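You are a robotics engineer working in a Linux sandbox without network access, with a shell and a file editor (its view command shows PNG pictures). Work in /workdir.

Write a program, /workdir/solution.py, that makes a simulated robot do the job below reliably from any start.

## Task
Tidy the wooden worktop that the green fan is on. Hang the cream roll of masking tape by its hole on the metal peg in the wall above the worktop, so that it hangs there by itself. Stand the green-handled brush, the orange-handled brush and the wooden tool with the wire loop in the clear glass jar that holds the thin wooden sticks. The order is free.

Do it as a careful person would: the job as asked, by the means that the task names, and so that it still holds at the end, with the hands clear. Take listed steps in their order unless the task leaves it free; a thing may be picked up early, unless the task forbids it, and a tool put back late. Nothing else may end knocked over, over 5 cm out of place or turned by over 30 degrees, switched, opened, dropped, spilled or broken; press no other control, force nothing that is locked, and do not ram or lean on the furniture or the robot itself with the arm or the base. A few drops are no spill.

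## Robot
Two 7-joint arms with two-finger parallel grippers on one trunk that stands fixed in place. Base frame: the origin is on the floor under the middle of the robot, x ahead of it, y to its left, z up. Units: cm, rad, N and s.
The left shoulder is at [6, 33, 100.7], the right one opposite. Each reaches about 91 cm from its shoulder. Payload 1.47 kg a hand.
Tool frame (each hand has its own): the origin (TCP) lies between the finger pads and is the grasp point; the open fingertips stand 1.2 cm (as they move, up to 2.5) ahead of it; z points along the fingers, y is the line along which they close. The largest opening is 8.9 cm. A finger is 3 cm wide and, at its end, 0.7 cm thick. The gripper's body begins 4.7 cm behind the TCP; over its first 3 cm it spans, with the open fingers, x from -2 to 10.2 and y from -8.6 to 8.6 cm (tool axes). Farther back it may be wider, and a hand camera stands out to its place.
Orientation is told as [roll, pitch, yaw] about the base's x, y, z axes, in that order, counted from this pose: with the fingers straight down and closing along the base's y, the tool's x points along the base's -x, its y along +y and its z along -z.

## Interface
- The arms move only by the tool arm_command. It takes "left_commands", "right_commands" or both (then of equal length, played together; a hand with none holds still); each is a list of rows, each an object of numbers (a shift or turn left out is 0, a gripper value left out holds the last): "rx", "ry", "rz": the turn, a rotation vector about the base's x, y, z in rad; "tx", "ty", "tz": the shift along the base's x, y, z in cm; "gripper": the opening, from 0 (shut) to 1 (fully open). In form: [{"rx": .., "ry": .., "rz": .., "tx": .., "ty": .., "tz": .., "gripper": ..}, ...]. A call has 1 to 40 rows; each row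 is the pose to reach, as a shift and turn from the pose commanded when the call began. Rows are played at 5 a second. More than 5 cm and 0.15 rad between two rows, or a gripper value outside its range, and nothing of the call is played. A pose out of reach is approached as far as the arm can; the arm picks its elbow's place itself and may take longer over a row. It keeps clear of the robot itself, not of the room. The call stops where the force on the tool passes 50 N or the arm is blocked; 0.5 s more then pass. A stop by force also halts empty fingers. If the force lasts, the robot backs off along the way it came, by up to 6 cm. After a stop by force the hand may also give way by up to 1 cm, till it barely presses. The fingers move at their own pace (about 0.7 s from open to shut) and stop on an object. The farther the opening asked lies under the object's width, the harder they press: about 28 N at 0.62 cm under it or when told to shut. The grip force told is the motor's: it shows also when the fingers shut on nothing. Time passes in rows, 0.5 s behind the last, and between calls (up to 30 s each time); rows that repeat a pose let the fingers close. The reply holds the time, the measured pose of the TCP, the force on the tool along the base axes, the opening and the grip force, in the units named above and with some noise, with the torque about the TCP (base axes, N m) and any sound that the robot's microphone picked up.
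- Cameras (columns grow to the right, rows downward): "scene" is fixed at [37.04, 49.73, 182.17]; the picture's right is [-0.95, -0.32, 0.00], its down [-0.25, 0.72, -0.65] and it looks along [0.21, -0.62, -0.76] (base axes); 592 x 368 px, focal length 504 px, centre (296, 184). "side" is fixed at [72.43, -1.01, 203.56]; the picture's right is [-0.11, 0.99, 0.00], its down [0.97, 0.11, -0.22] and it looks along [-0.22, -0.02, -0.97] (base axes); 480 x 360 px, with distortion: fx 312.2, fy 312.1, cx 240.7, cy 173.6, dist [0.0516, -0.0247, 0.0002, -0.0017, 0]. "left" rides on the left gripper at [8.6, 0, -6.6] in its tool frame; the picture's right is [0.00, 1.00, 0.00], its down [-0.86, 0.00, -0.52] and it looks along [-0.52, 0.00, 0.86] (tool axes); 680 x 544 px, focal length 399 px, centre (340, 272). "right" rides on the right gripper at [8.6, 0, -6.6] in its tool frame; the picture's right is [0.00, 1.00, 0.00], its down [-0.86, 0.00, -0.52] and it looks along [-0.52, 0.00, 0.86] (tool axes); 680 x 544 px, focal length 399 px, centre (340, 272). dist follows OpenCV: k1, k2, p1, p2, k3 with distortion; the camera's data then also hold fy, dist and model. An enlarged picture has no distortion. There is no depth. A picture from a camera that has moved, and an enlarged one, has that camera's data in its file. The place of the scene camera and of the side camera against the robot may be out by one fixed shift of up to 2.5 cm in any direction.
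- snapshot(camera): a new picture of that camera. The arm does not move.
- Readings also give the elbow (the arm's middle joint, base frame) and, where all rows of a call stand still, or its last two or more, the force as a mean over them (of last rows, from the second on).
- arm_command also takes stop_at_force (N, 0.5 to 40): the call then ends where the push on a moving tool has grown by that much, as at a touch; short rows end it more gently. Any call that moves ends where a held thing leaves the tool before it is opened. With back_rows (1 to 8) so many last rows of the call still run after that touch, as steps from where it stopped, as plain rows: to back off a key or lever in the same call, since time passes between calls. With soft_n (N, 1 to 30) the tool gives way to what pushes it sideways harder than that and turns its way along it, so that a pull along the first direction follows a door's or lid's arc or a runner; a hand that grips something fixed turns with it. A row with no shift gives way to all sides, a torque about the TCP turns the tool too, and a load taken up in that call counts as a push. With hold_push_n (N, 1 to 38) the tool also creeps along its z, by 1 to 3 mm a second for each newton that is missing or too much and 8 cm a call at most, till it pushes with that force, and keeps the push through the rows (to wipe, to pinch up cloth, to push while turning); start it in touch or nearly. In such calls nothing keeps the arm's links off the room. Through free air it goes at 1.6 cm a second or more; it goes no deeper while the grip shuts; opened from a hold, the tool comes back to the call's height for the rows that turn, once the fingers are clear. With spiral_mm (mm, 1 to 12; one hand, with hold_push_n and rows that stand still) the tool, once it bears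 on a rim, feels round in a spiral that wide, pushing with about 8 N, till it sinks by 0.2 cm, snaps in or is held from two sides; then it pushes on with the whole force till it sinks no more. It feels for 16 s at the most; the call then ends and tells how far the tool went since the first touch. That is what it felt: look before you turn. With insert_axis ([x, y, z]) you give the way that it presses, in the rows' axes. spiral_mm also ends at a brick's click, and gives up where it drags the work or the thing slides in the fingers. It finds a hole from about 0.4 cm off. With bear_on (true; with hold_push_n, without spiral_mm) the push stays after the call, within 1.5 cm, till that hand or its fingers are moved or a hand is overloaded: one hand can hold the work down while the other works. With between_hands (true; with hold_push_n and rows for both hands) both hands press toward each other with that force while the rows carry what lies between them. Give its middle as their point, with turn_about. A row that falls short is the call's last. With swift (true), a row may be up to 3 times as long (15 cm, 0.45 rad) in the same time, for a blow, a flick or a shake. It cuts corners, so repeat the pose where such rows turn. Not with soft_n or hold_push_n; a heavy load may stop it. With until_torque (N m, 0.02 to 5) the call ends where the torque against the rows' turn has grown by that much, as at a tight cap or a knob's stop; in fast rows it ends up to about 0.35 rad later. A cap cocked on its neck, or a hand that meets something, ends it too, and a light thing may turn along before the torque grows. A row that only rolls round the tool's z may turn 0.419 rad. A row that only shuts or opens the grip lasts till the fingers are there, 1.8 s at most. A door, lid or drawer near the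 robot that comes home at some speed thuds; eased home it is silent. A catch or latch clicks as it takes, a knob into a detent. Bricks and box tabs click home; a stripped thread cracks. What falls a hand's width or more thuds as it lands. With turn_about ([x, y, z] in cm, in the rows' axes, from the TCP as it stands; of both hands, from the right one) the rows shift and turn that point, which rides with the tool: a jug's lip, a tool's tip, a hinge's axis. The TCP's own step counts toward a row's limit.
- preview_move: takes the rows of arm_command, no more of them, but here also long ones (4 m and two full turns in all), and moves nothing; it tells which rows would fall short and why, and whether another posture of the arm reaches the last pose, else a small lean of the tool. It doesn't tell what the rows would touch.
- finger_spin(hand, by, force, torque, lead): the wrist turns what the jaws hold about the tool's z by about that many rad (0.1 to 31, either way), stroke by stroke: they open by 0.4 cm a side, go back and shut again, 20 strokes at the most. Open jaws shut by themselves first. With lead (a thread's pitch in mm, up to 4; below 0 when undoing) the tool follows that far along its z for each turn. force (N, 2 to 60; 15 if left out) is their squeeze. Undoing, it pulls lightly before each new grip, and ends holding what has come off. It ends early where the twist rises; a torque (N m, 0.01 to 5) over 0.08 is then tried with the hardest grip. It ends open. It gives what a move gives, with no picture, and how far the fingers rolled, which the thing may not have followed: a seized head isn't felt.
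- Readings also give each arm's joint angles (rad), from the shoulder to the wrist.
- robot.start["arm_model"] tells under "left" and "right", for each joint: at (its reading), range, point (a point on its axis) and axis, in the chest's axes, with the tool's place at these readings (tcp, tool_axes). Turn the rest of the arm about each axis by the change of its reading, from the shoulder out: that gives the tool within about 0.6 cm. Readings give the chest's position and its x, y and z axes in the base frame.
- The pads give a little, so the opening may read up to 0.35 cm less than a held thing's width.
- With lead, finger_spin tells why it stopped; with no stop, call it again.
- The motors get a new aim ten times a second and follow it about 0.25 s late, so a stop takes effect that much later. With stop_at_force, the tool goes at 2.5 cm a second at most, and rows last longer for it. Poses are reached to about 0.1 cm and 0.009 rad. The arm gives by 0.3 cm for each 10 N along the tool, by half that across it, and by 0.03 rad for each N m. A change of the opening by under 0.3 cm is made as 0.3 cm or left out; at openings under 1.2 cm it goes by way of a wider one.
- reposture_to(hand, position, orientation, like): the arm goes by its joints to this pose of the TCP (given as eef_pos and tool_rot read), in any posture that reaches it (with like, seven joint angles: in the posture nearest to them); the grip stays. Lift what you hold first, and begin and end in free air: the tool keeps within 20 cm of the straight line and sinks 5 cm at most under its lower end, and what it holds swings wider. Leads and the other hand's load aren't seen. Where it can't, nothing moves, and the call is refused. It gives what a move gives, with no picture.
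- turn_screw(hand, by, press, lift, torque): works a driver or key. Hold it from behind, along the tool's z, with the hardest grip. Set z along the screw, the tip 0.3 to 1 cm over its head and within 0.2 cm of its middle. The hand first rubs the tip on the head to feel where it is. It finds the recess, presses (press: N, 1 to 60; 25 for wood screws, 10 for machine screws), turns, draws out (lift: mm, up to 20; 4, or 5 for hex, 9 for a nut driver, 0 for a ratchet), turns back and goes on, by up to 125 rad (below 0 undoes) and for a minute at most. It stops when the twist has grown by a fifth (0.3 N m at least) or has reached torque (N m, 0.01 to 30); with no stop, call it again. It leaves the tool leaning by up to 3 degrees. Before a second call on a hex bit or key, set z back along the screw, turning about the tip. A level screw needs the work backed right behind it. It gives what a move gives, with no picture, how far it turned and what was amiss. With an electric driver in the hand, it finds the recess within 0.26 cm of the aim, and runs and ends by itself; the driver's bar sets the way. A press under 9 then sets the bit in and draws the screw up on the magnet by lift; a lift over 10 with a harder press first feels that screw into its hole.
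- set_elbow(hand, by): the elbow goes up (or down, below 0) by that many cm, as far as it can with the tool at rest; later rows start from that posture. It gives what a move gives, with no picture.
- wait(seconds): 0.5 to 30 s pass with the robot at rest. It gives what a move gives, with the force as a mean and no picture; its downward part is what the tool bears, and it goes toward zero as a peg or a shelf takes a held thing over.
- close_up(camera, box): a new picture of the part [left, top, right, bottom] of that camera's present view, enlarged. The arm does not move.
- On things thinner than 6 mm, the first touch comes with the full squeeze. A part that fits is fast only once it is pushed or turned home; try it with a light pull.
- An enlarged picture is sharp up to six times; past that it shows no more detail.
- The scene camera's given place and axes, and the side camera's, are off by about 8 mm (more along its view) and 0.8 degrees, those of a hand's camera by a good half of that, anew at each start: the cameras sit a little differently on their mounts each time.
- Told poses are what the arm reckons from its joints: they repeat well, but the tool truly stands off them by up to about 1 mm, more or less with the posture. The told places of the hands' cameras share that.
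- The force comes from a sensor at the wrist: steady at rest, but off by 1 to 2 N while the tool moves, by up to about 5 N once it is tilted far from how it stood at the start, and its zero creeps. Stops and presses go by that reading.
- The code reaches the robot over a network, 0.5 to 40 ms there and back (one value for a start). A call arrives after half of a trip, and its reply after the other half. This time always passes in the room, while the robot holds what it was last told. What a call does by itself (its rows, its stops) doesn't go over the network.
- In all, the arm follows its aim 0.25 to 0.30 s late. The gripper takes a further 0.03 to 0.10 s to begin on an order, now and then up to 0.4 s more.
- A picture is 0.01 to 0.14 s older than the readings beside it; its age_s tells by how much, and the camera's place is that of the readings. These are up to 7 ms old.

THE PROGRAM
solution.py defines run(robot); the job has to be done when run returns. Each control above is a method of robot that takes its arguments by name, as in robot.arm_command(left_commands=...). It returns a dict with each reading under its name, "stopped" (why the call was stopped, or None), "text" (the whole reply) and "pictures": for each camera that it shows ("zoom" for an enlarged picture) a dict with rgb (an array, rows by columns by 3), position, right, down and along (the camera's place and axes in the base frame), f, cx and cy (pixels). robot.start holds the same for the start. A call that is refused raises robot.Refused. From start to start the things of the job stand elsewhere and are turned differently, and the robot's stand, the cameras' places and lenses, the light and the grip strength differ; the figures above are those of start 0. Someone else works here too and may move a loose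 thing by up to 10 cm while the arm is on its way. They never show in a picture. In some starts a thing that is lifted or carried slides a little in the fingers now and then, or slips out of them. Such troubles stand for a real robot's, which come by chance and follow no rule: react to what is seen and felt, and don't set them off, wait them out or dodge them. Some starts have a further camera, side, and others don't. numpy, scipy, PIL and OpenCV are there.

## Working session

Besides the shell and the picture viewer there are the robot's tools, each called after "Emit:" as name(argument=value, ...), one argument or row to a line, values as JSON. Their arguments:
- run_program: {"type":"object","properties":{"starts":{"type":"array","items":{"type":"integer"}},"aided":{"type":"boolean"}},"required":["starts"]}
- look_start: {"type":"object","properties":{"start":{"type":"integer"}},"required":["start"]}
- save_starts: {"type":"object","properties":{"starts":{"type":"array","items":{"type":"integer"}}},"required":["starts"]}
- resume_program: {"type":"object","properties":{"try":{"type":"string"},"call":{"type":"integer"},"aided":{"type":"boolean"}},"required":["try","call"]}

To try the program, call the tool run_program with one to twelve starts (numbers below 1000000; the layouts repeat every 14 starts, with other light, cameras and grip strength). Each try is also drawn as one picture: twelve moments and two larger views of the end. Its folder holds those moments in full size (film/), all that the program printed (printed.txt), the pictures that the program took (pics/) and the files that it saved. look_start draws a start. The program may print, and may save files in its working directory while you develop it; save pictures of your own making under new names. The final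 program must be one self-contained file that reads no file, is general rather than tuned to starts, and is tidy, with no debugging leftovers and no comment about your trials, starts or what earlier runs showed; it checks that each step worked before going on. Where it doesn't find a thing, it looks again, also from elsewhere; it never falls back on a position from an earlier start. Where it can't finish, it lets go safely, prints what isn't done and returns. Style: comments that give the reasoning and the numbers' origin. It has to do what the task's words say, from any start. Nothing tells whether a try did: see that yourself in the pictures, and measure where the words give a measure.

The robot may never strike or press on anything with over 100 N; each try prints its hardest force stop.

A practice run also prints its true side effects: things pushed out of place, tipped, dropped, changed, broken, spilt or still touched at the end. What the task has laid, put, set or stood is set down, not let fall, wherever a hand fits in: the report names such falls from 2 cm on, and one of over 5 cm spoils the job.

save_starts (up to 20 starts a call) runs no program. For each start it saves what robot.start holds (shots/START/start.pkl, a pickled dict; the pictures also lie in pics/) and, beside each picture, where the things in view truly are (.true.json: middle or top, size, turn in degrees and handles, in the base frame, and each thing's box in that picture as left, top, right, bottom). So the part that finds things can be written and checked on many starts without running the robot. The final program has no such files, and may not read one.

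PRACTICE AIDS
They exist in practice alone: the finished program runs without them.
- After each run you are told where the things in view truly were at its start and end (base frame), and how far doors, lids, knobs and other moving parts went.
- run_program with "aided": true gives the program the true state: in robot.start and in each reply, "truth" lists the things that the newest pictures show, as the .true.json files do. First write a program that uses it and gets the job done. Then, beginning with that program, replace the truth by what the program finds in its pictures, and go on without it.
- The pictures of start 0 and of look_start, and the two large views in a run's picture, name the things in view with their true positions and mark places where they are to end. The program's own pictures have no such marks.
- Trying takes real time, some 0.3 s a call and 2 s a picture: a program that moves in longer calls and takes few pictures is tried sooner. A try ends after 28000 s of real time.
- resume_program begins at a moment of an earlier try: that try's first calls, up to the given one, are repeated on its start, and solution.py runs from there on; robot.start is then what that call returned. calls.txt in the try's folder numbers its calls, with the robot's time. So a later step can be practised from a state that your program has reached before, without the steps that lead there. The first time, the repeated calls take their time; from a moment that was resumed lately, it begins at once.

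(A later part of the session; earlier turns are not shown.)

```bash
cd /workdir && cat src/p2c_tools.py src/p2d_round.py
```

```text
# ---------------------------------------------------------------------------
# The three tools. Places along a tool count from its foot, the end of the handle.
# ---------------------------------------------------------------------------

GREY = np.array([0.0, -0.22, -0.27])     # the tone of anything colourless against the wood
# A tool in plain view scores 0.65 to 0.9, half hidden about 0.35. Cord and grain score up to 0.42.
TOOL_SEEN, TOOL_GLIMPSED = 0.48, 0.2
TOOL_STANDS = 0.3       # behind the glass it scores 0.3 to 0.65, and the sticks alone less


class Tool:
    """Shape and colour of a tool: a coloured handle, then a colourless head (ferrule, bristles)."""

    def __init__(self, name, tone, contrast, handle, head, length, radii, pinch):
        self.name, self.tone, self.contrast = name, np.array(tone), contrast
        self.handle, self.head, self.length = handle, head, length
        self.radii = radii      # at the foot, half way along the handle, at its end, at the head's end
        self.pinch = pinch      # where it is held for the jar: on the ferrule, so that most of it hangs below

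    def radius(self, along):
        return np.interp(along, (0, self.handle / 2, self.handle, self.head), self.radii)

    def unlikeness(self, tone):
        """How far each tone is from the handle's and from the head's. Brightness counts less, for shadows.
        Nothing colourless passes for a handle, however pale: that rules out the fan's cord."""
        handle = np.linalg.norm((tone - self.tone) * (0.4, 1, 1), axis=-1) / self.contrast
        head = np.linalg.norm((tone - GREY) * (0.1, 1, 1), axis=-1) / 0.2
        return np.stack([np.maximum(handle, 3.5 - 3 * head), head], -1).astype(np.float32)


TOOLS = [
    # The pale handle's tone is set brighter than it is, so that it stands out in glare as in shade.
    Tool("wire loop tool", (0.8, -0.08, -0.05), 0.15, 7.75, 9.45, 11.45, (0.27, 0.45, 0.36, 0.3), pinch=8.8),
    Tool("green brush", (-0.4, -0.6, 0.04), 0.35, 12.05, 15.7, 16.05, (0.14, 0.29, 0.29, 0.2), pinch=12.7),
    Tool("orange brush", (0.0, 0.35, 0.5), 0.3, 12.05, 15.7, 16.05, (0.14, 0.29, 0.29, 0.2), pinch=12.7),
]


class ToolMatch:
    """Scores a place of a tool in some views: the share of it that stands out in its own colours."""

    def __init__(self, tool, views):
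        self.views, self.images = views, [np.dstack([tool.unlikeness(v.tone), v.clear]) for v in views]
        self.along = np.arange(-1.45, tool.head, 0.1)
        radius = tool.radius(self.along)[:, None]
        self.across = np.hstack([radius * (-0.7, 0, 0.7), radius + (0.12, 0.3), -radius - (0.12, 0.3)])
        # The handle's colour just beyond its ends counts against a place: that pins it lengthwise.
        on_handle, on_head = (self.along > 0) & (self.along < tool.handle), self.along > tool.handle
        beyond = ~on_handle & (self.along < tool.handle + 1.5)
        self.weights = np.column_stack([(on_handle - 0.7 * beyond) / on_handle.sum(), on_head / on_head.sum()])
        self.lengths = np.array([tool.handle, tool.head - tool.handle]) / tool.head

    def __call__(self, foot, direction):
        return float(self.shares(foot, direction) @ self.lengths)

    def shares(self, foot, direction):
        """The scores of the handle and of the head."""
        axis = foot + self.along[:, None] * direction
        found, seen = 0, 0
        for view, image in zip(self.views, self.images):
            side = unit(np.cross(direction, view.eye - foot))
            values = view.sample(image, axis[:, None] + self.across[..., None] * side)
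            flanks = np.minimum(values[:, 3:5, :2].mean(1), values[:, 5:, :2].mean(1))
            inside, clear = values[:, :3, :2].mean(1), values[..., 2:].min(1) > 0.99
            found = found + clear * np.tanh(1.5 * np.maximum(flanks - inside, -0.05))
            seen = seen + clear
        return np.sum(self.weights * found / np.maximum(seen, 1), axis=0)


def find_lying_tool(tool, views, top, centre, reach):
    """Foot and direction of the tool where it lies on the worktop within reach of centre, or None."""
    step, height = 0.125, top.z + max(tool.radii)
    ground = grid(centre, reach, step, height)
    flat, seen = flat_picture(views, ground)
    layers = np.dstack([tool.unlikeness(flat), seen & top.holds(ground, -0.5)])
    size, flank = len(ground), round((max(tool.radii) + 0.3) / step)
    handle, head = round(tool.handle / step), round((tool.head - tool.handle) / step)
    candidates = []
    for angle in np.radians(np.arange(0, 360, 3)):
        # In a copy turned by this angle the tool runs along the rows, so running sums score every place.
        warp = cv2.getRotationMatrix2D((size // 2, size // 2), np.degrees(angle), 1)
        warp[:, 2] += size // 5
        turned = cv2.blur(cv2.warpAffine(layers, warp, (size + size // 5 * 2,) * 2), (4, 2))
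        flanks = np.minimum(np.roll(turned, flank, 0), np.roll(turned, -flank, 0))
        sums = np.cumsum(np.clip(flanks - turned, 0, 0.7) * (turned[..., 2:] > 0.99), axis=1)
        scores = (sums[:, handle:-head, 0] - sums[:, :-handle - head, 0]
                  + sums[:, handle + head:, 1] - sums[:, handle:-head, 1])
        row, column = np.unravel_index(scores.argmax(), scores.shape)
        foot = ground[0, 0, :2] + step * (cv2.invertAffineTransform(warp) @ (column, row, 1))
        candidates.append((np.append(foot, height), heading(angle)))
    match = ToolMatch(tool, views)
    foot, direction = max(candidates, key=lambda place: match(*place))
    # The handle alone matches either way round; the finer fit of both ways tells which end has the head.
    place, score = max((fit_lying_tool(match, foot, direction),
                        fit_lying_tool(match, foot + direction * tool.handle, -direction)), key=lambda fit: fit[1])
    top.last_score = score #DEV
    # A streak may pass for a handle, but has no grey head on it; only an edge of the worktop may have both.
    whole = match.shares(*place).min() > TOOL_GLIMPSED and top.holds(place[0] + tool.length / 2 * place[1], 0.7)
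    return place if score > TOOL_SEEN and whole else None


def fit_lying_tool(match, foot, direction):
    """The best place near this one, and its score."""
    side = np.cross(UP, direction)

    def placed(at_foot, further, along):     # sideways at the foot and 10 cm from it, and along the tool
        return foot + along * direction + at_foot * side, unit(10 * direction + (further - at_foot) * side)

    shifts, score = best_near(lambda shifts: match(*placed(*shifts)), np.zeros(3), (0.15, 0.15, 0.5))
    return placed(*shifts), score


def held_tool(tool, view, gripped):
    """The held tool's foot and direction in the tool frame, or None if it does not show. From where it was
    gripped it can slide and pivot between the pads. The camera lies in that plane and sees an upright bar,
    whose two ends tell both. The foot has to have bare wood behind it."""
    (position, frame), step = view.tool_pose, 0.05
    along = np.arange(-6, tool.head, step)
    axis = gripped[0] + along[:, None] * gripped[1]

    def tone(aside):
        return view.sample(view.tone, position + (axis + np.multiply.outer(aside, (0, 1, 0))) @ frame.T)

    # The ferrule begins where the hue steps from the handle's to grey; brightness says nothing between the pads.
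    hue = tone(np.outer((-0.12, 0, 0.12), np.ones_like(along))).mean(0)[:, 1:]
    coloured = np.linalg.norm(hue - GREY[1:], axis=-1) - np.linalg.norm(hue - tool.tone[1:], axis=-1)
    steps = np.correlate(coloured, np.repeat((1, -1), round(0.8 / step)), "same") * step
    end = np.argmax(np.where(np.abs(along - tool.handle + 1) < 2, steps, -np.inf))
    # From there outward, the handle runs as far as it keeps its own tone against both its flanks.
    runs = []
    for skew in np.arange(-0.04, 0.041, 0.005):
        middle = skew * (tool.pinch - along)
        inside = tone(middle + np.outer((-0.5, 0, 0.5), tool.radius(along))).mean(0)
        flanks = tone(middle + np.outer((-1, 1), tool.radius(np.maximum(along, 3)) + 0.2))
        own = np.median(inside[(along > 1) & (along < tool.handle - 2)], axis=0)
        off = [np.linalg.norm((part - own) * (0.4, 1, 1), axis=-1) / 0.15 for part in (inside, flanks)]
        gains = np.cumsum(np.tanh(np.maximum(off[1].min(0) - off[0], 0))[end::-1] - 0.35) * step
        runs.append((gains.max(), end - gains.argmax(), middle))
    gain, start, middle = max(runs, key=lambda run: run[0])
    # The foot is one handle's length from the ferrule, on the line of sight to the bar's end. Seen at
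    # about 45 degrees, the edge of the blunt end shows one radius further out than its middle.
    eye = (view.eye - position) @ frame
    sight = unit(axis[start] + tool.radii[0] * gripped[1] + (0, middle[start], 0) - eye)
    nearest = eye + sight * (sight @ (axis[end] - eye))
    beyond = tool.handle ** 2 - np.sum((axis[end] - nearest) ** 2)
    note("tool held", gain=gain / tool.handle, start=along[start], end=along[end] - tool.handle, skew=middle[start], step=steps[end]) #DEV
    if gain < 0.1 * tool.handle or beyond < 0:
        return None
    foot = nearest + np.sqrt(beyond) * sight
    return foot, unit(axis[end] - foot)


def standing_score(tool, view, jar):
    """How well the tool shows standing in the jar in a view from the side, leaning any way."""
    match, side = ToolMatch(tool, [view]), unit(np.cross(UP, view.eye - jar))
    offsets = np.arange(-2.7, 2.8, 0.15)        # across the jar, at its floor and at its rim
    return max(match(jar + JAR_FLOOR * UP + low * side, unit((high - low) * side + (JAR_HEIGHT - JAR_FLOOR) * UP))
               for low, high in itertools.product(offsets, offsets))


# ---------------------------------------------------------------------------
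# Round things: the jar, the roll of tape and the plate of the peg.
# ---------------------------------------------------------------------------

JAR_RADIUS, JAR_HEIGHT, JAR_FLOOR = 3.1, 10.5, 0.5
ROLL_OUTER, ROLL_INNER, ROLL_WIDTH = 4.87, 4.25, 1.9
PEG_RADIUS, PEG_LENGTH, PLATE_RADIUS, PLATE_THICKNESS = 0.35, 7.2, 1.8, 0.3
# The circles that show each thing, as (height along its axis, radius).
JAR_FOOT_CIRCLES = ((JAR_FLOOR, 2.7), (0.05, JAR_RADIUS))      # from the side, the rim hardly shows
JAR_CIRCLES = JAR_FOOT_CIRCLES + ((JAR_HEIGHT, 2.8), (JAR_HEIGHT, JAR_RADIUS))
ROLL_CIRCLES = ((ROLL_WIDTH, ROLL_INNER), (ROLL_WIDTH, ROLL_OUTER))
PLATE_CIRCLES = ((PLATE_THICKNESS / 2, PLATE_RADIUS),)
# In plain view these score about 0.85, 0.45 and 0.65; other things in the room stay under 0.3.
ROLL_SEEN, JAR_SEEN, PLATE_SEEN = 0.38, 0.3, 0.4
WALL_AXES = axes((-1, 0, 0), (0, -1, 0))     # z points out of the wall, at the robot


def edge_field(tone, blur, half):
    """Strength (0 to 1; a half at that slope per pixel) and direction of the edges in a picture of tones.
    The direction is given by the doubled angle of the slope, which ignores an edge's sign."""
    smooth = cv2.GaussianBlur(tone, (0, 0), blur)
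    gx, gy = (cv2.Sobel(smooth, cv2.CV_32F, *order) / 8 for order in ((1, 0), (0, 1)))
    strength = np.sum(gx ** 2 + gy ** 2, -1, keepdims=True) + half ** 2
    return np.dstack([np.sum(gx ** 2 - gy ** 2, -1), np.sum(2 * gx * gy, -1)]) / strength


def circle_scores(views, circles, centre, frame, reach, step):
    """Places for a thing's foot in the plane of frame's x and y, and for each the share of its
    circles along which the views show an edge that runs with the circle."""
    margin = round(max(radius for _, radius in circles) / step) + 3
    offsets = grid((0, 0), margin * step, step, 0)
    distance, twice = np.linalg.norm(offsets, axis=-1), 2 * np.arctan2(offsets[..., 1], offsets[..., 0])
    plane = centre + grid((0, 0), reach + margin * step, step, 0) @ frame.T
    scores = 0
    for height, radius in circles:
        field, seen = np.zeros(plane.shape[:2] + (2,), np.float32), 0
        for view in views:
            sheet = view.sample(np.dstack([view.tone, view.clear]), plane + height * frame[:, 2])
            clear = cv2.erode(sheet[..., 3], np.ones((5, 5))) > 0.99
            field += edge_field(sheet[..., :3], 1.0, 0.03) * clear[..., None]
            seen = seen + clear
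        ring = np.exp(-0.5 * ((distance - radius) / step) ** 2)
        field /= np.maximum(seen, len(views) // 2 + 1)[..., None]      # what few views show counts less
        for part, phase in enumerate((np.cos(twice), np.sin(twice))):
            scores = scores + cv2.filter2D(field[..., part], -1, ring * phase / ring.sum())
    inner = (slice(margin, -margin),) * 2
    return plane[inner], scores[inner] / len(circles)


def find_round(views, circles, centre, frame, reach, allowed=None):
    """Best foot for a round thing within reach of centre, and its score: first coarsely, then finely."""
    places, scores = circle_scores(views, circles, centre, frame, reach, 0.15)
    if allowed:
        scores = scores * allowed(places)
    places, fine = circle_scores(views, circles, peak(scores, places), frame, 0.4, 0.05)
    return peak(fine, places), float(scores.max())


class RollMatch:
    """Scores any pose of the roll in one close view: the share of its four rims that show as edges."""

    def __init__(self, view):
        self.view, self.field = view, edge_field(view.tone, 2.5, 0.015) * view.clear[..., None]
        angles = np.linspace(0, 2 * np.pi, 72, endpoint=False)
        self.rims = np.array([radius * heading(angles) + height * UP
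                              for radius in (ROLL_INNER, ROLL_OUTER) for height in (0, ROLL_WIDTH)])

    def __call__(self, foot, frame):
        points = foot + self.rims @ frame.T
        pixels = self.view.project(points)
        run = np.roll(pixels, 1, 1) - np.roll(pixels, -1, 1)
        twice = 2 * np.arctan2(run[..., 1], run[..., 0])
        field = self.view.sample(self.field, points)
        return -float(np.mean(field[..., 0] * np.cos(twice) + field[..., 1] * np.sin(twice)))
```

```bash
cd /workdir && cat src/p3_hand.py src/p4_scene.py
```

```text
# ---------------------------------------------------------------------------
# The right arm: its shape, its reach, and moves that keep clear of the obstacles.
# ---------------------------------------------------------------------------

SHOULDER = np.array([6.0, -33.0, 100.7])
# From the arm model: the wrist joint lies 24.7 behind the TCP and 7.6 to the side, 64.9 at most from the shoulder.
WRIST_BACK, WRIST_ASIDE, STRETCH = 24.7, 7.6, 64.9
PAD_HALF_WIDTH = 1.5
AMPLE = 4.0     # more room than this makes no difference
HAND_PARTS = [
    block((-2.0, -5.1, -15), (2.9, 5.1, -4.7)), cylinder((0, 0, -8), (0, 0, -8), 3.9),      # body and flange
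    block((-6.0, -1.7, -11.7), (-3.0, 1.7, -8)),                                            # cable box
    block((7.2, -1.4, -9.2), (10.2, 1.4, -5.8)), block((2.9, -1.0, -13), (8.5, 1.0, -8.5)),     # camera and stalk
]


class Trouble(Exception):
    """A step did not work; the message says what was seen or felt."""


def hand_axes(yaw, pitch=0.0, roll=0.0):
    """Tool axes with the camera on the side that yaw points to; pitch swings the fingers from down to that side."""
    return Rotation.from_euler("ZXY", (yaw, roll, -pitch)).as_matrix() @ np.diag([1.0, -1.0, -1.0])


def hand_angles(pose):
    """Yaw, pitch and roll as above, but with yaw counted from the arm's own direction. The last joint
    ends just short of half a turn either way from there, so a move must not pass through half a turn."""
    yaw, roll, pitch = Rotation.from_matrix(pose[1] @ np.diag([1.0, -1.0, -1.0])).as_euler("ZXY")
    return np.array([wrap(yaw - bearing(pose[0] - SHOULDER)), -pitch, roll])


def between(start, goal, stride=3.0):
    """Poses along the straight way, about stride cm and 0.035 rad per cm of stride apart."""
    first, last = hand_angles(start), hand_angles(goal)
    swing = np.linalg.norm(last - first) + abs(bearing(goal[0] - SHOULDER) - bearing(start[0] - SHOULDER))
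    count = int(max(np.linalg.norm(goal[0] - start[0]), swing / 0.035) / stride) + 1
    poses = []
    for share in np.arange(1, count + 1) / count:
        position, (yaw, pitch, roll) = start[0] + share * (goal[0] - start[0]), first + share * (last - first)
        poses.append((position, hand_axes(yaw + bearing(position - SHOULDER), pitch, roll)))
    return poses


def shifted(pose, shift):
    return pose[0] + shift, pose[1]


def wrist(pose):
    behind = pose[0] - WRIST_BACK * pose[1][:, 2]
    return behind + WRIST_ASIDE * axes(pose[1][:, 2], SHOULDER - behind)[:, 0]


def stretch(pose):
    return np.linalg.norm(wrist(pose) - SHOULDER)


def drawn_in(poses, most):
    """The poses, each drawn toward the shoulder as far as it would stretch the arm by more than most."""
    return [shifted(pose, max(stretch(pose) - most, 0) * unit(SHOULDER - wrist(pose))) for pose in poses]


def reachable(pose, spare=0.8):
    """Neither stretched out nor folded up (under 20 cm), and short of the last joint's end."""
    return 20 < stretch(pose) < STRETCH - spare and abs(hand_angles(pose)[0]) < 2.85


@functools.lru_cache
def hand_points(opening):
    """Points about 0.7 cm apart on the edges and diagonals of the hand's parts, in the tool frame."""
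    points = np.concatenate([np.linspace(a, b, int(np.linalg.norm(b - a) / 0.7) + 2)
                             for part in finger_parts(opening) + HAND_PARTS
                             for a, b in part[ConvexHull(part).simplices[:, [[0, 1], [1, 2], [2, 0]]].reshape(-1, 2)]])
    return points[np.unique(np.round(points / 0.6), axis=0, return_index=True)[1]]


def clearance(pose, opening, solids, load=()):
    """Least distance of hand, load (points in the tool frame), wrist and forearm from the solids, up to AMPLE."""
    points = pose[0] + np.vstack([hand_points(round(opening, 1)), *load]) @ pose[1].T
    # Wrist and forearm are 5.5 cm balls. Joint 6 has its motor on one side; the elbow is taken on the low side.
    joint, along = wrist(pose), pose[1][:, 2]
    balls = np.vstack([pose[0] - np.outer((19, WRIST_BACK), along), joint + 4 * unit(np.cross(joint - pose[0], along)),
                       joint + np.outer((0, 6, 12, 18, 24), unit(SHOULDER + 12 * UP - joint))])
    middle = points.mean(0, keepdims=True)
    extent = np.linalg.norm(points - middle, axis=1).max()
    return min([AMPLE, *(solid.clearance(balls) - 5.5 for solid in solids),
                *(solid.clearance(points) for solid in solids if solid.clearance(middle) < extent + AMPLE)])


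def route(start, goal, opening, solids, load, level):
    """The shortest of a few ways that stay in reach and clear of the solids: straight out to this level or
    higher, across with 1.2 cm to spare, and straight in. Returns (out and across, in), or None."""
    def clear(poses, least):
        return all(reachable(p, 0.3) and clearance(p, opening, solids, load) > least for p in poses)

    def ways_out(pose):
        room = clearance(pose, opening, solids, load)
        inward = unit((SHOULDER - pose[0]) * (1, 1, 0))
        ways = [(0, pose)]
        for direction in (UP, -pose[1][:, 2], unit(UP + 0.5 * inward), unit(UP + 2 * inward)):
            last = pose
            for length in (4, 8, 12, 16, 20, 25, 30):
                out = shifted(pose, length * direction)
                if not clear(between(last, out, 1.5), min(room, 1.2) - 0.15):
                    break
                ways.append((length, last := out))
        return [(length, p) for length, p in ways if p[0][2] > level and clearance(p, opening, solids, load) > 1.2]

    if not clear([goal], 0.1):
        return None
    pairs = sorted(itertools.product(ways_out(start), ways_out(goal)), key=lambda pair: pair[0][0] + pair[1][0])
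    for (_, out), (length, back_in) in pairs:
        across = drawn_in(between(out, back_in), max(STRETCH - 1.5, stretch(out), stretch(back_in)))
        if clear(across[len(across) // 2::4] + across, 1.2):     # the middle first: it fails soonest
            return between(start, out, 2.0) + across, between(back_in, goal, 2.0) if length else []
    return None


class Arm:
    """The chain of joints, from the robot's own model of it."""

    def __init__(self, start):
        self.model, self.chest = start["arm_model"]["right"], np.array(start["chest position"])

    def pose(self, joints):
        model = self.model
        position, tool = np.array(model["tcp"]), np.transpose(model["tool_axes"])
        for point, axis, angle in reversed(list(zip(model["point"], model["axis"], joints - model["at"]))):
            swing = turn(angle * unit(axis))
            position, tool = point + swing @ (position - point), swing @ tool
        return self.chest + position, tool

    def upright(self, pose):
        """Joint angles for this pose with the elbow on top (joint 3 near 0) and the wrist not flipped (joint 6 above 0)."""
        def misfit(joints):
            position, tool = self.pose(joints)
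            return [*(position - pose[0]), *(30 * turn_between(tool, pose[1])), 0.3 * joints[2], 0.1 * joints[4]]

        low, high = np.transpose(self.model["range"])
        low[5] = 0.25
        guess = [bearing(pose[0] - SHOULDER), 0, 0, 1.5, 0, 1.5, -hand_angles(pose)[0]]
        return least_squares(misfit, np.clip(guess, low, high), bounds=(low, high), ftol=1e-4).x


class Hand:
    """The right hand and its camera."""

    def __init__(self, robot):
        self.robot, self.reading, self.arm, self.mount = robot, robot.start, Arm(robot.start), np.zeros(6)

    @property
    def pose(self):
        tool = Rotation.from_euler("xyz", self.reading["right_tool_rot"]).as_matrix() @ FINGERS_DOWN
        return np.array(self.reading["right_eef_pos"], float), tool

    @property
    def opening(self):
        return self.reading["right_gripper_width"]

    def rows(self, poses):
        (position, tool), turned, rows = self.pose, np.zeros(3), []
        for place, frame in poses:
            short = turn_between(tool, frame)
            # Past half a turn, the same turn is told the long way round, so that the rows run on smoothly.
            long = short * (1 - 2 * np.pi / max(np.linalg.norm(short), 1e-9))
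            turned = long if short @ turned < -1 else short
            rows.append(dict(zip(("tx", "ty", "tz", "rx", "ry", "rz"), map(float, (*place - position, *turned)))))
        return rows

    def play(self, poses, **options):
        """Pass through the poses and settle at the last. Returns why the robot stopped early, or None."""
        poses = poses + poses[-1:] * 2
        for first in range(0, len(poses), 24):      # 24 rows turn by less than half a turn
            self.reading = self.robot.arm_command(right_commands=self.rows(poses[first:first + 24]), **options)
            if self.reading["stopped"]:
                return self.reading["stopped"]
        position, tool = self.pose
        if np.linalg.norm(position - poses[-1][0]) > 0.6 or np.linalg.norm(turn_between(tool, poses[-1][1])) > 0.05:
            raise Trouble("the arm fell short of its pose")
        return None

    def follow(self, poses):
        stopped = poses and self.play(poses)
        if stopped:
            raise Trouble(stopped)

    def go(self, goal, stride=2.0):
        self.follow(between(self.pose, goal, stride))

    def feel(self, goal, force, stride=0.15):
        """Creep toward the goal; True if something was touched on the way. force is above the sensor's 2 N drift."""
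        return self.play(between(self.pose, goal, stride), stop_at_force=force) is not None

    def can_follow(self, poses):
        sparse = poses[::-1][::max(3, len(poses) // 30)][::-1]
        return not any("fall short" in key for key in self.robot.preview_move(right_commands=self.rows(sparse)))

    def straighten(self, solids, load):
        """The arm picks its own posture, and over a few turns the elbow sinks sideways or the wrist flips.
        Undo that by the joints if the hand has room for the swerve; else just raise the elbow."""
        joints, upright = np.array(self.reading["right_joint angles"]), self.arm.upright(self.pose)
        if np.abs(upright - joints).max() < 0.4:
            return
        swerve = [self.arm.pose(between_joints) for between_joints in np.linspace(joints, upright, 12)]
        note("straighten", was=joints, to=upright, dev=max(np.linalg.norm(p[0] - self.pose[0]) for p in swerve), room=min(clearance(pose, self.opening, solids, load) for pose in swerve)) #DEV
        with contextlib.suppress(self.robot.Refused):
            if all(clearance(pose, self.opening, solids, load) > 2.0 for pose in swerve):
                self.reading = self.robot.reposture_to(hand="right", position=self.reading["right_eef_pos"],
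                                                       orientation=self.reading["right_tool_rot"], like=upright.tolist())
            else:
                self.reading = self.robot.set_elbow(hand="right", by=20)
            note("straightened", now=self.reading["right_joint angles"], st=self.reading["stopped"]) #DEV
            if self.reading["stopped"]:
                raise Trouble(self.reading["stopped"])

    def grip(self, opening):
        self.reading = self.robot.arm_command(right_commands=[{"gripper": opening / FULL_OPENING}] * 4)

    def picture(self, zoom=None, around=None):
        """The hand camera's view, or the part round a pixel (else the middle) enlarged."""
        if zoom:
            size = np.array(self.robot.start["pictures"]["right"]["rgb"].shape[1::-1])
            half = size / zoom / 2
            middle = size / 2 if around is None else np.clip(around, half, size - half)
            box = np.concatenate([middle - half, middle + half]).round().astype(int).tolist()
            picture = self.robot.close_up(camera="right", box=box)["pictures"]["zoom"]
        else:
            picture = self.robot.snapshot(camera="right")["pictures"]["right"]
        return View(picture, self.pose, self.opening, self.mount)


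# ---------------------------------------------------------------------------
# What the robot knows of the room, and how it looks round.
# ---------------------------------------------------------------------------

LEVEL = np.eye(3)
HOVER = 2.5     # the hand takes a last look from this far above a grasp
# Camera place and aim from the worktop's middle, and the camera's side of the hand in degrees. Between
# them these views see round the fan, the drawers and the jar, and keep the fingers 30 cm up.
SURVEY = [((-22, 21, 46), (0, 7, 0), 135), ((-10, 1, 50), (-8, -1, 0), 90), ((-2, 27, 42), (6, 19, 0), 0),
          ((6, -9, 48), (2, -9, 0), 0), ((-16, -23, 44), (-8, -9, 0), 17)]


class Scene:
    def __init__(self, hand):
        self.hand, self.top = hand, None
        self.jar = self.roll = self.peg = None      # the middles of their feet; the peg's on the wall
        self.lying = {}                             # tool: (foot, direction)
        self.load = []                              # points of what the hand holds, in the tool frame
        self.taken_at = None                        # the pose and the opening with which it was picked up
        self.let_into_jar = set()                   # tools that were let go with their foot deep in the jar
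        self.surveys = 0

    def solids(self, *but):
        """All obstacles except the named ones."""
        if self.top is None:
            return []
        top = self.top
        wall, side = top.high[0], top.low[1]
        found = dict(top.solids)
        shapes = {"worktop": [block((-99, -199, 0), (199, 199, top.z))],
                  "wall": [block((wall, -199, 0), (199, 199, 299))],
                  "plug": [block((wall - 4.5, -199, 0), (199, 199, top.z + 20))],
                  # The next bench is cluttered and has not been looked at: keep 25 cm above it.
                  "bench": [block((top.low[0], -199, 0), (199, side - 3, top.z + 25))]}
        if self.jar is not None:
            shapes["jar"] = [cylinder(self.jar, JAR_HEIGHT * UP, JAR_RADIUS)]
            # All that a 16 cm stick can sweep above the rim, from upright to leaning right across the jar.
            shapes["sticks"] = [np.vstack([cylinder(self.jar + height * UP, 0.01 * UP, radius)
                                           for height, radius in ((JAR_HEIGHT, JAR_RADIUS), (14.3, 4.9), (16.6, 3))])]
        if self.roll is not None:
            shapes["roll"] = [cylinder(self.roll, ROLL_WIDTH * UP, ROLL_OUTER)]
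        if self.peg is not None:    # with room for the roll that is to hang there
            shapes["peg"] = [block(self.peg + (-PEG_LENGTH, -5, -9), self.peg + (0, 5, 2))]
        for tool, (foot, direction) in self.lying.items():
            shapes[tool.name] = [cylinder(foot, tool.length * direction, 0.6)]
        found.update({name: [Solid(corners) for corners in parts] for name, parts in shapes.items()})
        return [solid for name, solids in found.items() if name not in but for solid in solids]

    def reach(self, goal):
        """Go to the goal clear of all obstacles. False, without a move, if there is no way that the arm can follow."""
        hand, solids = self.hand, self.solids()
        # Crossing 18 cm above the worktop, the forearm passes over the jar however the elbow swings meanwhile.
        way = route(hand.pose, goal, hand.opening, solids, self.load, self.top.z + 18 if self.top else 0)
        if way is None or not hand.can_follow(way[0] + way[1]):
            return False
        hand.follow(way[0])
        hand.straighten(solids, self.load)
        hand.follow(way[1])
        return True

    def travel(self, goal):
        if not self.reach(goal):
            raise Trouble("no clear way for the arm")

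    def picture(self, zoom=None, around=None):
        view = self.hand.picture(zoom, around)
        return self.top.adopt(view) if self.top else view

    def look(self, eye, target, side, zoom=None):
        """Picture of the target from eye, with the camera on that side of the hand, or as near to that as the arm can."""
        inward, solids = unit((SHOULDER - eye) * (1, 1, 0)), self.solids()
        poses = (camera_pose(eye + back * inward + rise * UP, target, turn(spin * unit(target - eye)) @ side)
                 for back in range(0, 30, 2) for rise in (0, 5) for spin in (0, 0.4, -0.4))
        roomy = (pose for pose in poses if reachable(pose, 2.0) and clearance(pose, self.hand.opening, solids, self.load) > 2.0)
        if not any(self.reach(pose) for pose in itertools.islice(roomy, 8)):
            raise Trouble("no clear way to a viewpoint")
        return self.picture(zoom)

    def survey_views(self, middle):
        """The survey's views. Each round stands a little elsewhere, against glare and blind spots."""
        offset = 4.0 * heading(2.4 * self.surveys) * (self.surveys > 0)
        self.surveys += 1
        return [self.look(middle + eye + offset, middle + aim + offset, heading(np.radians(side)))
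                for eye, aim, side in SURVEY]

    def find_worktop(self):
        """Find the worktop under the hand, measure the camera's mount on it, and map what stands there."""
        views, middle = [self.picture()], None
        for step in ((4, 10, 0), (6, -14, 0), (4, 12, 0), (-8, 8, 4)):
            self.hand.go(shifted(self.hand.pose, np.array(step)))
            views.append(self.picture())
            middle = rough_top(*views[-2:])
            if middle is not None:
                break
        else:
            raise Trouble("the worktop was not found")
        # From where the hand starts, the things along the wall hide the rear third: 9 cm on is the middle.
        middle = middle + (9, 0, 0)
        for _ in range(3):
            views += self.survey_views(middle)
            found = calibrate(views, middle)
            if found:
                self.hand.mount, z, marks = found
                self.top = Worktop(views, z, marks)
                return views
        raise Trouble("the views of the worktop did not agree")

    def survey(self):
        """Find the fixtures, the jar and whatever lies on the worktop anew. What is not seen is forgotten."""
        if self.top is None:
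            views = self.find_worktop()
        else:
            views = self.survey_views(self.top.middle)
            self.top.find_fixtures(views)
        top = self.top
        roll, score = find_round(views, ROLL_CIRCLES, top.middle, LEVEL, 32, top.holds)
        self.roll = roll if score > ROLL_SEEN else None
        places = {tool: find_lying_tool(tool, views, top, top.middle, 34) for tool in TOOLS}
        self.lying = {tool: place for tool, place in places.items() if place}
        note("survey", roll=self.roll, rs=score, **{t.name[:4]: p[0] for t, p in self.lying.items()}) #DEV
        # From this far the glass is faint, so the likeliest places are checked from above. The roll's
        # rings partly match the jar's circles, so its place is left out.
        ruled_out = [] if self.roll is None else [self.roll]
        for _ in range(3):
            self.jar, _ = find_round(views, JAR_CIRCLES, top.middle, LEVEL, 32, lambda places: np.all(
                [top.holds(places, 1), *(np.linalg.norm(places - spot, axis=-1) > 7 for spot in ruled_out)], axis=0))
            ruled_out.append(self.jar)
            with contextlib.suppress(Trouble):
                self.look_into_jar()
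                return
        raise Trouble("the jar was not found")

    def look_at_wall(self, target, offset, zoom=None):
        """With the camera under the hand it looks ahead while the fingers still point well down. That keeps
        the wrist bent: straightened, it tends to flip over, which costs reach."""
        return self.look(target + offset, target, -UP, zoom)

    def find_peg(self):
        """Find the peg's round plate on the wall, then its depth from two enlarged views."""
        top = self.top
        wall = np.array([top.high[0], top.middle[1], top.z + 40])
        views = []
        for aside, higher in ((15, 0), (-15, 0), (10, 15), (10, -12)):
            views.append(self.look_at_wall(wall + (0, aside, higher), (-42, 17 - aside, 2 - higher)))
            peg, score = find_round(views, PLATE_CIRCLES, wall, WALL_AXES, 38)
            if len(views) > 1 and score > PLATE_SEEN:
                break
        else:
            raise Trouble("the peg was not found")
        views = [self.look_at_wall(peg, offset, zoom=4) for offset in ((-30, -3, -7), (-30, -3, 11))]
        fits = [find_round([view], PLATE_CIRCLES, peg, WALL_AXES, 2) for view in views]
        lines = [(view.eye, unit(foot - (PLATE_THICKNESS / 2, 0, 0) - view.eye)) for view, (foot, _) in zip(views, fits)]
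        middle, miss = meet(*lines[0], *lines[1])
        note("peg", peg=middle, miss=miss, s=[f[1] for f in fits]) #DEV
        if min(score for _, score in fits) < PLATE_SEEN or miss > 0.5:
            raise Trouble("the close views of the peg's plate did not agree")
        self.peg = middle + (PLATE_THICKNESS / 2, 0, 0)

    def sees_jar(self):
        """Whether the jar's foot shows, from where the hand is, at the place where it was last seen."""
        jar, score = find_round([self.picture()], JAR_FOOT_CIRCLES, self.jar, LEVEL, 1.5)
        note("jar side", s=score, d=jar - self.jar) #DEV
        return score > JAR_SEEN - 0.05 and np.linalg.norm(jar - self.jar) < 0.9

    def rest(self):
        """Go to free air over the worktop, where there is room to undo even a flip of the wrist."""
        position = self.top.middle + (-10, 0, 40)
        self.travel((position, hand_axes(bearing(position - SHOULDER), 0.4)))

    def look_into_jar(self):
        """Find the jar exactly, from straight above. The camera is aimed 8 cm beside it, so that the fingers
        and what they hold do not hide it. Returns an enlarged view into the jar."""
        for _ in range(3):
            below = self.jar
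            view = self.look(below + 36 * UP, below + (8, 0, 0), heading(np.pi / 2))
            jar, score = find_round([view], JAR_CIRCLES, below, LEVEL, 14, self.top.holds)
            note("jar top", jar=jar, s=score) #DEV
            if score < JAR_SEEN:
                break
            self.jar = jar
            if np.linalg.norm(jar - below) < 0.7:
                return self.picture(3, view.project(jar))
        raise Trouble("the jar did not show from above")

    def shut_on(self, least, most, load):
        """Grip a thing of this width and lift it a little. False, with the fingers open again, if it is not there."""
        hand = self.hand
        self.taken_at = hand.pose, hand.opening
        hand.grip(0)
        note("grip", w=hand.opening) #DEV
        if not least < hand.opening < most:
            hand.grip(self.taken_at[1])
            return False
        self.load = load
        hand.go(shifted(hand.pose, HOVER * UP), 1.0)
        return True

    def let_go(self, opening):
        self.hand.grip(opening)
        self.load = []

    def set_down(self, pose, opening):
        """From just above this pose, lower the load till it bears on the worktop, and let go."""
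        if not self.hand.feel(shifted(pose, -0.8 * UP), 3.0):
            raise Trouble("the worktop was not felt under the load")
        self.let_go(opening)
        self.hand.go(shifted(self.hand.pose, HOVER * UP), 1.0)
```

```bash
cd /workdir && cat src/p5_roll.py src/p7_run.py; cat dev/build.py dev/hook.py
```

```text
# ---------------------------------------------------------------------------
# Hanging the roll: it is taken by its wall, one finger inside, so it stays round and its hole stays free.
# ---------------------------------------------------------------------------

ROLL_OPENING = 3.2      # 1.2 cm to spare on either side of the roll's wall
ROLL_MIDWALL = (ROLL_OUTER + ROLL_INNER) / 2
THREAD_BELOW = 1.0      # the roll's middle passes this far under the peg: 1.7 cm clear of its upturned tip


def roll_grasps(scene):
    """Fingers-down poses astride the roll's wall, roomiest first. The roll is to the hand's left, so that
    at the peg the hand is on the shoulder's side of it; the fingertips stay 0.25 cm above the wood."""
    solids, grasps = scene.solids("worktop", "roll"), []
    for yaw in np.radians(np.arange(-150, 151, 15)):
        for pitch in np.radians((0, 15, -15)):
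            tool = hand_axes(yaw, pitch)
            tip = scene.roll + ROLL_MIDWALL * tool[:, 1] + (0.25 + PAD_HALF_WIDTH * abs(np.sin(pitch))) * UP
            pose = tip - fingertip(ROLL_OPENING) * tool[:, 2], tool
            poses = [shifted(pose, rise * UP) for rise in (0, 2, 4)]
            if all(map(reachable, poses)):
                room = min(clearance(p, ROLL_OPENING, solids) for p in poses)
                if room > 0.3:
                    grasps.append((min(room, 2.5) - 0.2 * abs(yaw) - 5 * abs(pitch), pose))
    return [pose for _, pose in sorted(grasps, key=lambda grasp: -grasp[0])]


def roll_in_place(scene):
    """Look at the roll from where the hand is. False if it has moved, with its new place noted."""
    roll, score = find_round([scene.picture()], ROLL_CIRCLES, scene.roll, LEVEL, 13, scene.top.holds)
    note("roll look", roll=roll, s=score) #DEV
    if score < ROLL_SEEN:
        raise Trouble("the roll is no longer where it was seen")
    moved, scene.roll = np.linalg.norm(roll - scene.roll), roll
    return moved < 0.7


def take_roll(scene):
    """Grip the roll and lift it a little."""
    hand = scene.hand
    hand.grip(ROLL_OPENING)
    for _ in range(5):
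        grasp = next((grasp for grasp in roll_grasps(scene)[:8] if scene.reach(shifted(grasp, 4 * UP))), None)
        if grasp is None:
            raise Trouble("the hand cannot get at the roll")
        if not roll_in_place(scene):
            continue
        if hand.feel(grasp, 3.0, 0.3):
            hand.go(shifted(hand.pose, 0.2 * UP))
        position, tool = hand.pose
        # A touch in the last 0.8 cm was the wood; a higher one was the top of the roll.
        if position[2] < grasp[0][2] + 1.0:
            # The flat pads bridge the curved 0.65 cm wall, so they stop at about 0.85.
            if scene.shut_on(0.4, 1.4, roll_points(((scene.roll - position) @ tool, tool.T))):
                scene.roll = None
                return
        hand.go(shifted(hand.pose, 4 * UP))
    raise Trouble("the fingers did not get hold of the roll's wall")


def roll_in_hand(scene):
    """The held roll's foot and axes in the tool frame, as the camera shows them. Between the pads it can
    slide along the fingers and tip about the line on which they close; the grip also squashes it a little."""
    match, (position, tool) = RollMatch(scene.picture()), scene.hand.pose

    def placed(x, z, tip, squash=1.0):       # x and z of its middle
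        frame = np.diag([1, squash, 1]) @ turn((0, tip, 0)) @ np.diag([1.0, -1.0, -1.0])
        return np.array([x, -ROLL_MIDWALL * squash, z]) - frame[:, 2] * ROLL_WIDTH / 2, frame

    def score(values):
        foot, frame = placed(*values)
        return match(position + tool @ foot, tool @ frame)

    tried = itertools.product(np.arange(-0.8, 0.9, 0.2), np.arange(1.0, 3.6, 0.2), np.arange(-0.6, 0.61, 0.06), (0.88, 0.92, 0.96, 1))
    values, best = max((best_near(score, start, (0.1, 0.1, 0.03, 0.02)) for start in sorted(tried, key=score)[-4:]),
                       key=lambda fit: fit[1])
    note("roll held", s=best, xz=values[:2], tip=np.degrees(values[2]), k=values[3], w=scene.hand.opening, j=scene.hand.reading["right_joint angles"]) #DEV
    if best < 0.25:
        raise Trouble("the roll is not seen in the hand")
    held = placed(*values[:3])
    scene.load = roll_points(held)
    return held


def roll_points(held):
    return [held[0] + cylinder((0, 0, 0), ROLL_WIDTH * UP, ROLL_OUTER) @ held[1].T]


def threading_pose(peg, held):
    """Hand pose that has the peg through the held roll. The peg is near the end of the arm's reach, so the
    roll stays further off the wall, and the hand turns toward the shoulder, as far as that demands."""
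    foot, frame = held
    for spare, yaw, gap in itertools.product((1.2, 0.5), np.radians((0, 5, 10)), (1.8, 2.3, 2.8)):
        tool = hand_axes(yaw, np.pi / 2 - np.arctan2(frame[0, 2], -frame[2, 2]))
        nearest = np.max((roll_points(held)[0] - foot) @ tool.T, axis=0)[0]
        pose = peg - (gap + nearest, 0, THREAD_BELOW) - tool @ foot, tool
        if reachable(pose, spare):
            return pose
    raise Trouble("the peg is out of reach")


def hang_roll(scene):
    hand = scene.hand
    take_roll(scene)
    held = roll_in_hand(scene)
    back = np.array([-PEG_LENGTH - 1.5, 0, 0])
    scene.travel(shifted(threading_pose(scene.peg, held), back))
    held = roll_in_hand(scene)
    pose = threading_pose(scene.peg, held)
    hand.go(shifted(pose, back))
    if hand.feel(pose, 3.0, 0.4):
        hand.go(shifted(pose, back))
        raise Trouble("the roll met something on its way over the peg")
    # Lowered by its inner radius, the roll has to meet the peg; 1.5 cm more allows for all errors.
    touched = hand.feel(shifted(pose, -(ROLL_INNER - PEG_RADIUS - THREAD_BELOW + 1.5) * UP), 2.5)
    note("roll lowered", by=(pose[0] - hand.pose[0]), touched=touched, F=hand.reading["right_wrist_force"], w=hand.opening, j=hand.reading["right_joint angles"]) #DEV
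    if not touched:
        hand.go(pose)
        hand.go(shifted(pose, back))
        raise Trouble("the roll did not come to rest on the peg")
    scene.let_go(ROLL_OPENING)
    hand.go(shifted(hand.pose, -3 * hand.pose[1][:, 2]), 0.7)
    hand.go(shifted(hand.pose, back))
    scene.rest()


def roll_hangs(scene):
    """Whether the roll shows just under the peg, with the peg through its hole."""
    centre = scene.peg - (ROLL_INNER - PEG_RADIUS) * UP
    for offset in ((-32, -4, 2), (-30, 0, 10)):
        view = scene.look_at_wall(centre, offset, zoom=2)
        match = RollMatch(view)

        def score(values):
            return match(centre + values[:3], turn(values[3] * UP) @ WALL_AXES)

        tried = itertools.product(np.arange(-5, 0.1, 0.5), np.arange(-0.8, 0.9, 0.2), np.arange(-0.6, 0.7, 0.2), (-0.3, 0, 0.3))
        values, best = best_near(score, max(np.array(list(tried)), key=score), (0.3, 0.1, 0.1, 0.1))
        note("roll hangs", s=best, at=values) #DEV
        if best > 0.3:
            return True
    return False


# ---------------------------------------------------------------------------
# The job.
# ---------------------------------------------------------------------------

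ROLL = collections.namedtuple("Thing", "name")("roll of tape")
THINGS = [ROLL, *TOOLS]
ROUNDS = 8


def park_left_arm(robot):
    """The right arm works alone and reaches across to about y = 20; the left hand waits well clear of that."""
    shift = max(42 - robot.start["left_eef_pos"][1], 0)
    robot.arm_command(left_commands=[{"ty": float(y)} for y in np.linspace(0, shift, 14)[1:]])


def tidy(scene, thing):
    """Put the thing in its place if it lies on the worktop, and see that it is there."""
    if thing is ROLL:
        if scene.peg is None:
            scene.find_peg()
        if scene.roll is not None:
            hang_roll(scene)
        if not roll_hangs(scene):
            raise Trouble("the roll is not seen on the peg")
    else:
        if thing in scene.lying:
            tidy_tool(scene, thing)
        if not tool_stands(scene, thing):
            raise Trouble(f"the {thing.name} is not seen in the jar")


def recover(scene):
    """Put what the hand still holds back where it came from, and withdraw."""
    if scene.top: scene.picture() #DEV
    if scene.load and scene.hand.opening > 0.15:
        pose, opening = scene.taken_at
        scene.travel(shifted(pose, HOVER * UP))
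        scene.set_down(pose, opening)
    scene.load = []
    if scene.top:
        scene.rest()


def run(robot):
    """Go through the things in rounds. A setback passes on to the next thing, after a fresh survey.
    Once all are in place, one more round only looks whether they have stayed there."""
    scene, undone, surveyed = Scene(Hand(robot)), set(THINGS), False
    park_left_arm(robot)
    for _ in range(ROUNDS):
        last_look = not undone
        for thing in THINGS:
            try:
                if not surveyed:
                    recover(scene)
                    scene.survey()
                    surveyed = True
                tidy(scene, thing)
                undone.discard(thing)
            except (Trouble, robot.Refused) as trouble:
                print(f"Setback with the {thing.name}: {trouble}")
                undone.add(thing)
                surveyed = False
        if last_look and not undone:
            break
    recover(scene)
    for thing in undone:
        print(f"Not done: the {thing.name} is not in its place.")
import glob,sys
src=''.join(open(f).read() for f in sorted(glob.glob('src/p*.py')))
if sys.argv[1:]==['final']:
    src=''.join(l for l in src.splitlines(True) if not l.rstrip().endswith('#DEV'))
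else: src+=open('dev/hook.py').read()
open('solution.py','w').write(src); compile(src,'solution.py','exec'); print(len(src.splitlines()),'lines')


# ---- development hook ----
import pickle, sys, traceback, time
_LOG=open('log.txt','w'); _VIEWS=[]; _ST={}
def _fmt(v):
    if isinstance(v,(np.ndarray,list,tuple)):
        try: return str(np.round(np.array(v,float),2).tolist()).replace(' ','')
        except Exception: return str(v)
    return '%.2f'%v if isinstance(v,(float,np.floating)) else str(v)
def note(tag,**k):
    h=_ST.get('hand')
    _LOG.write('%5.0f c%d v%d %s: %s\n'%(h.reading['clock'] if h else 0,_ST.get('calls',0),len(_VIEWS)-1,tag,' '.join(f'{a}={_fmt(b)}' for a,b in k.items()))); _LOG.flush()
_print=print
def print(*a,**k):
    note('PRINT '+' '.join(map(str,a))); _print(*a,**k)
_SHORT={'masking tape roll':'roll','wire loop tool':'loop','worn green brush':'green','worn orange brush':'orange','stick jar':'jar','kitchen timer':'timer','small drying fan':'fan','findings chest':'box'}
class _Proxy:
    def __init__(s,r): s._r=r; s.start=r.start; s.Refused=r.Refused
    def __getattr__(s,n):
        f=getattr(s._r,n)
        def g(**k):
            _ST['calls']=_ST.get('calls',0)+1
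            r=f(**k); _ST['last']=r
            if n=='arm_command' and r['stopped'] and 'stop_at_force' not in k: note('STOP',why=r['stopped'][:70],at=r['right_eef_pos'],w=r['right_gripper_width'])
            if n=='arm_command' and r['stopped'] and 'stop_at_force' in k and 'as much as was asked' not in r['stopped']: note('stop',why=r['stopped'])
            if n=='preview_move' and 'every row' not in r['text']: note('preview',t=r['text'][:250])
            return r
        return g
_pic=Hand.picture
def _picture(self,zoom=None,around=None):
    _ST['hand']=self
    v=_pic(self,zoom,around); T={_SHORT[o['name']]:o for o in _ST['last'].get('truth',[]) if o['name'] in _SHORT}
    who=[f.name for f in traceback.extract_stack()[:-1] if f.name not in('picture','look','<listcomp>')][-1]
    p={'f':v.f,'cx':v.centre[0]+0.5,'cy':v.centre[1]+0.5,'position':v.told_eye,'right':v.told_axes[:,0],'down':v.told_axes[:,1],'along':v.told_axes[:,2]}
    _VIEWS.append(dict(who=who,jpg=cv2.imencode('.png',v.rgb)[1].tobytes(),p=p,pose=v.tool_pose,opening=v.opening,truth=T,joints=self.reading['right_joint angles']))
    for n,o in T.items():
        c=np.array(o.get('centre',o.get('top'))); 
        if 'centre' not in o: c=c+[0,0,4.8]
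        near=np.linalg.norm(c-v.tool_pose[0])<9 and v.opening<1.5 and n not in('jar','timer','box','fan')
        if near: note('   truth in hand '+n,at=(c-v.tool_pose[0])@v.tool_pose[1],yaw=o.get('yaw'),tilt=o.get('tilt'))
        elif n in _ST and np.linalg.norm(_ST[n]-c)>0.25: note('   truth moved '+n,to=c,by=c-_ST[n],yaw=o.get('yaw'),tilt=o.get('tilt'))
        _ST[n]=c
    return v
Hand.picture=_picture
_init=Scene.__init__
def _scene_init(self,hand): _init(self,hand); _ST['scene']=self; _ST['hand']=hand
Scene.__init__=_scene_init
_run=run
def run(robot):
    t0=time.time()
    try: _run(_Proxy(robot))
    except Exception as e:
        note('EXCEPTION',tb=traceback.format_exc()[-900:]); _print('EXC',repr(e))
    s=_ST['scene']; note('end',real=time.time()-t0)
    pickle.dump(dict(views=_VIEWS,mount=s.hand.mount,top=s.top and dict(z=s.top.z,wood=s.top.wood,low=s.top.low,high=s.top.high,solids={k:[x.corners for x in v] for k,v in s.top.solids.items()}),jar=s.jar,peg=s.peg),open('data.pkl','wb'))
```

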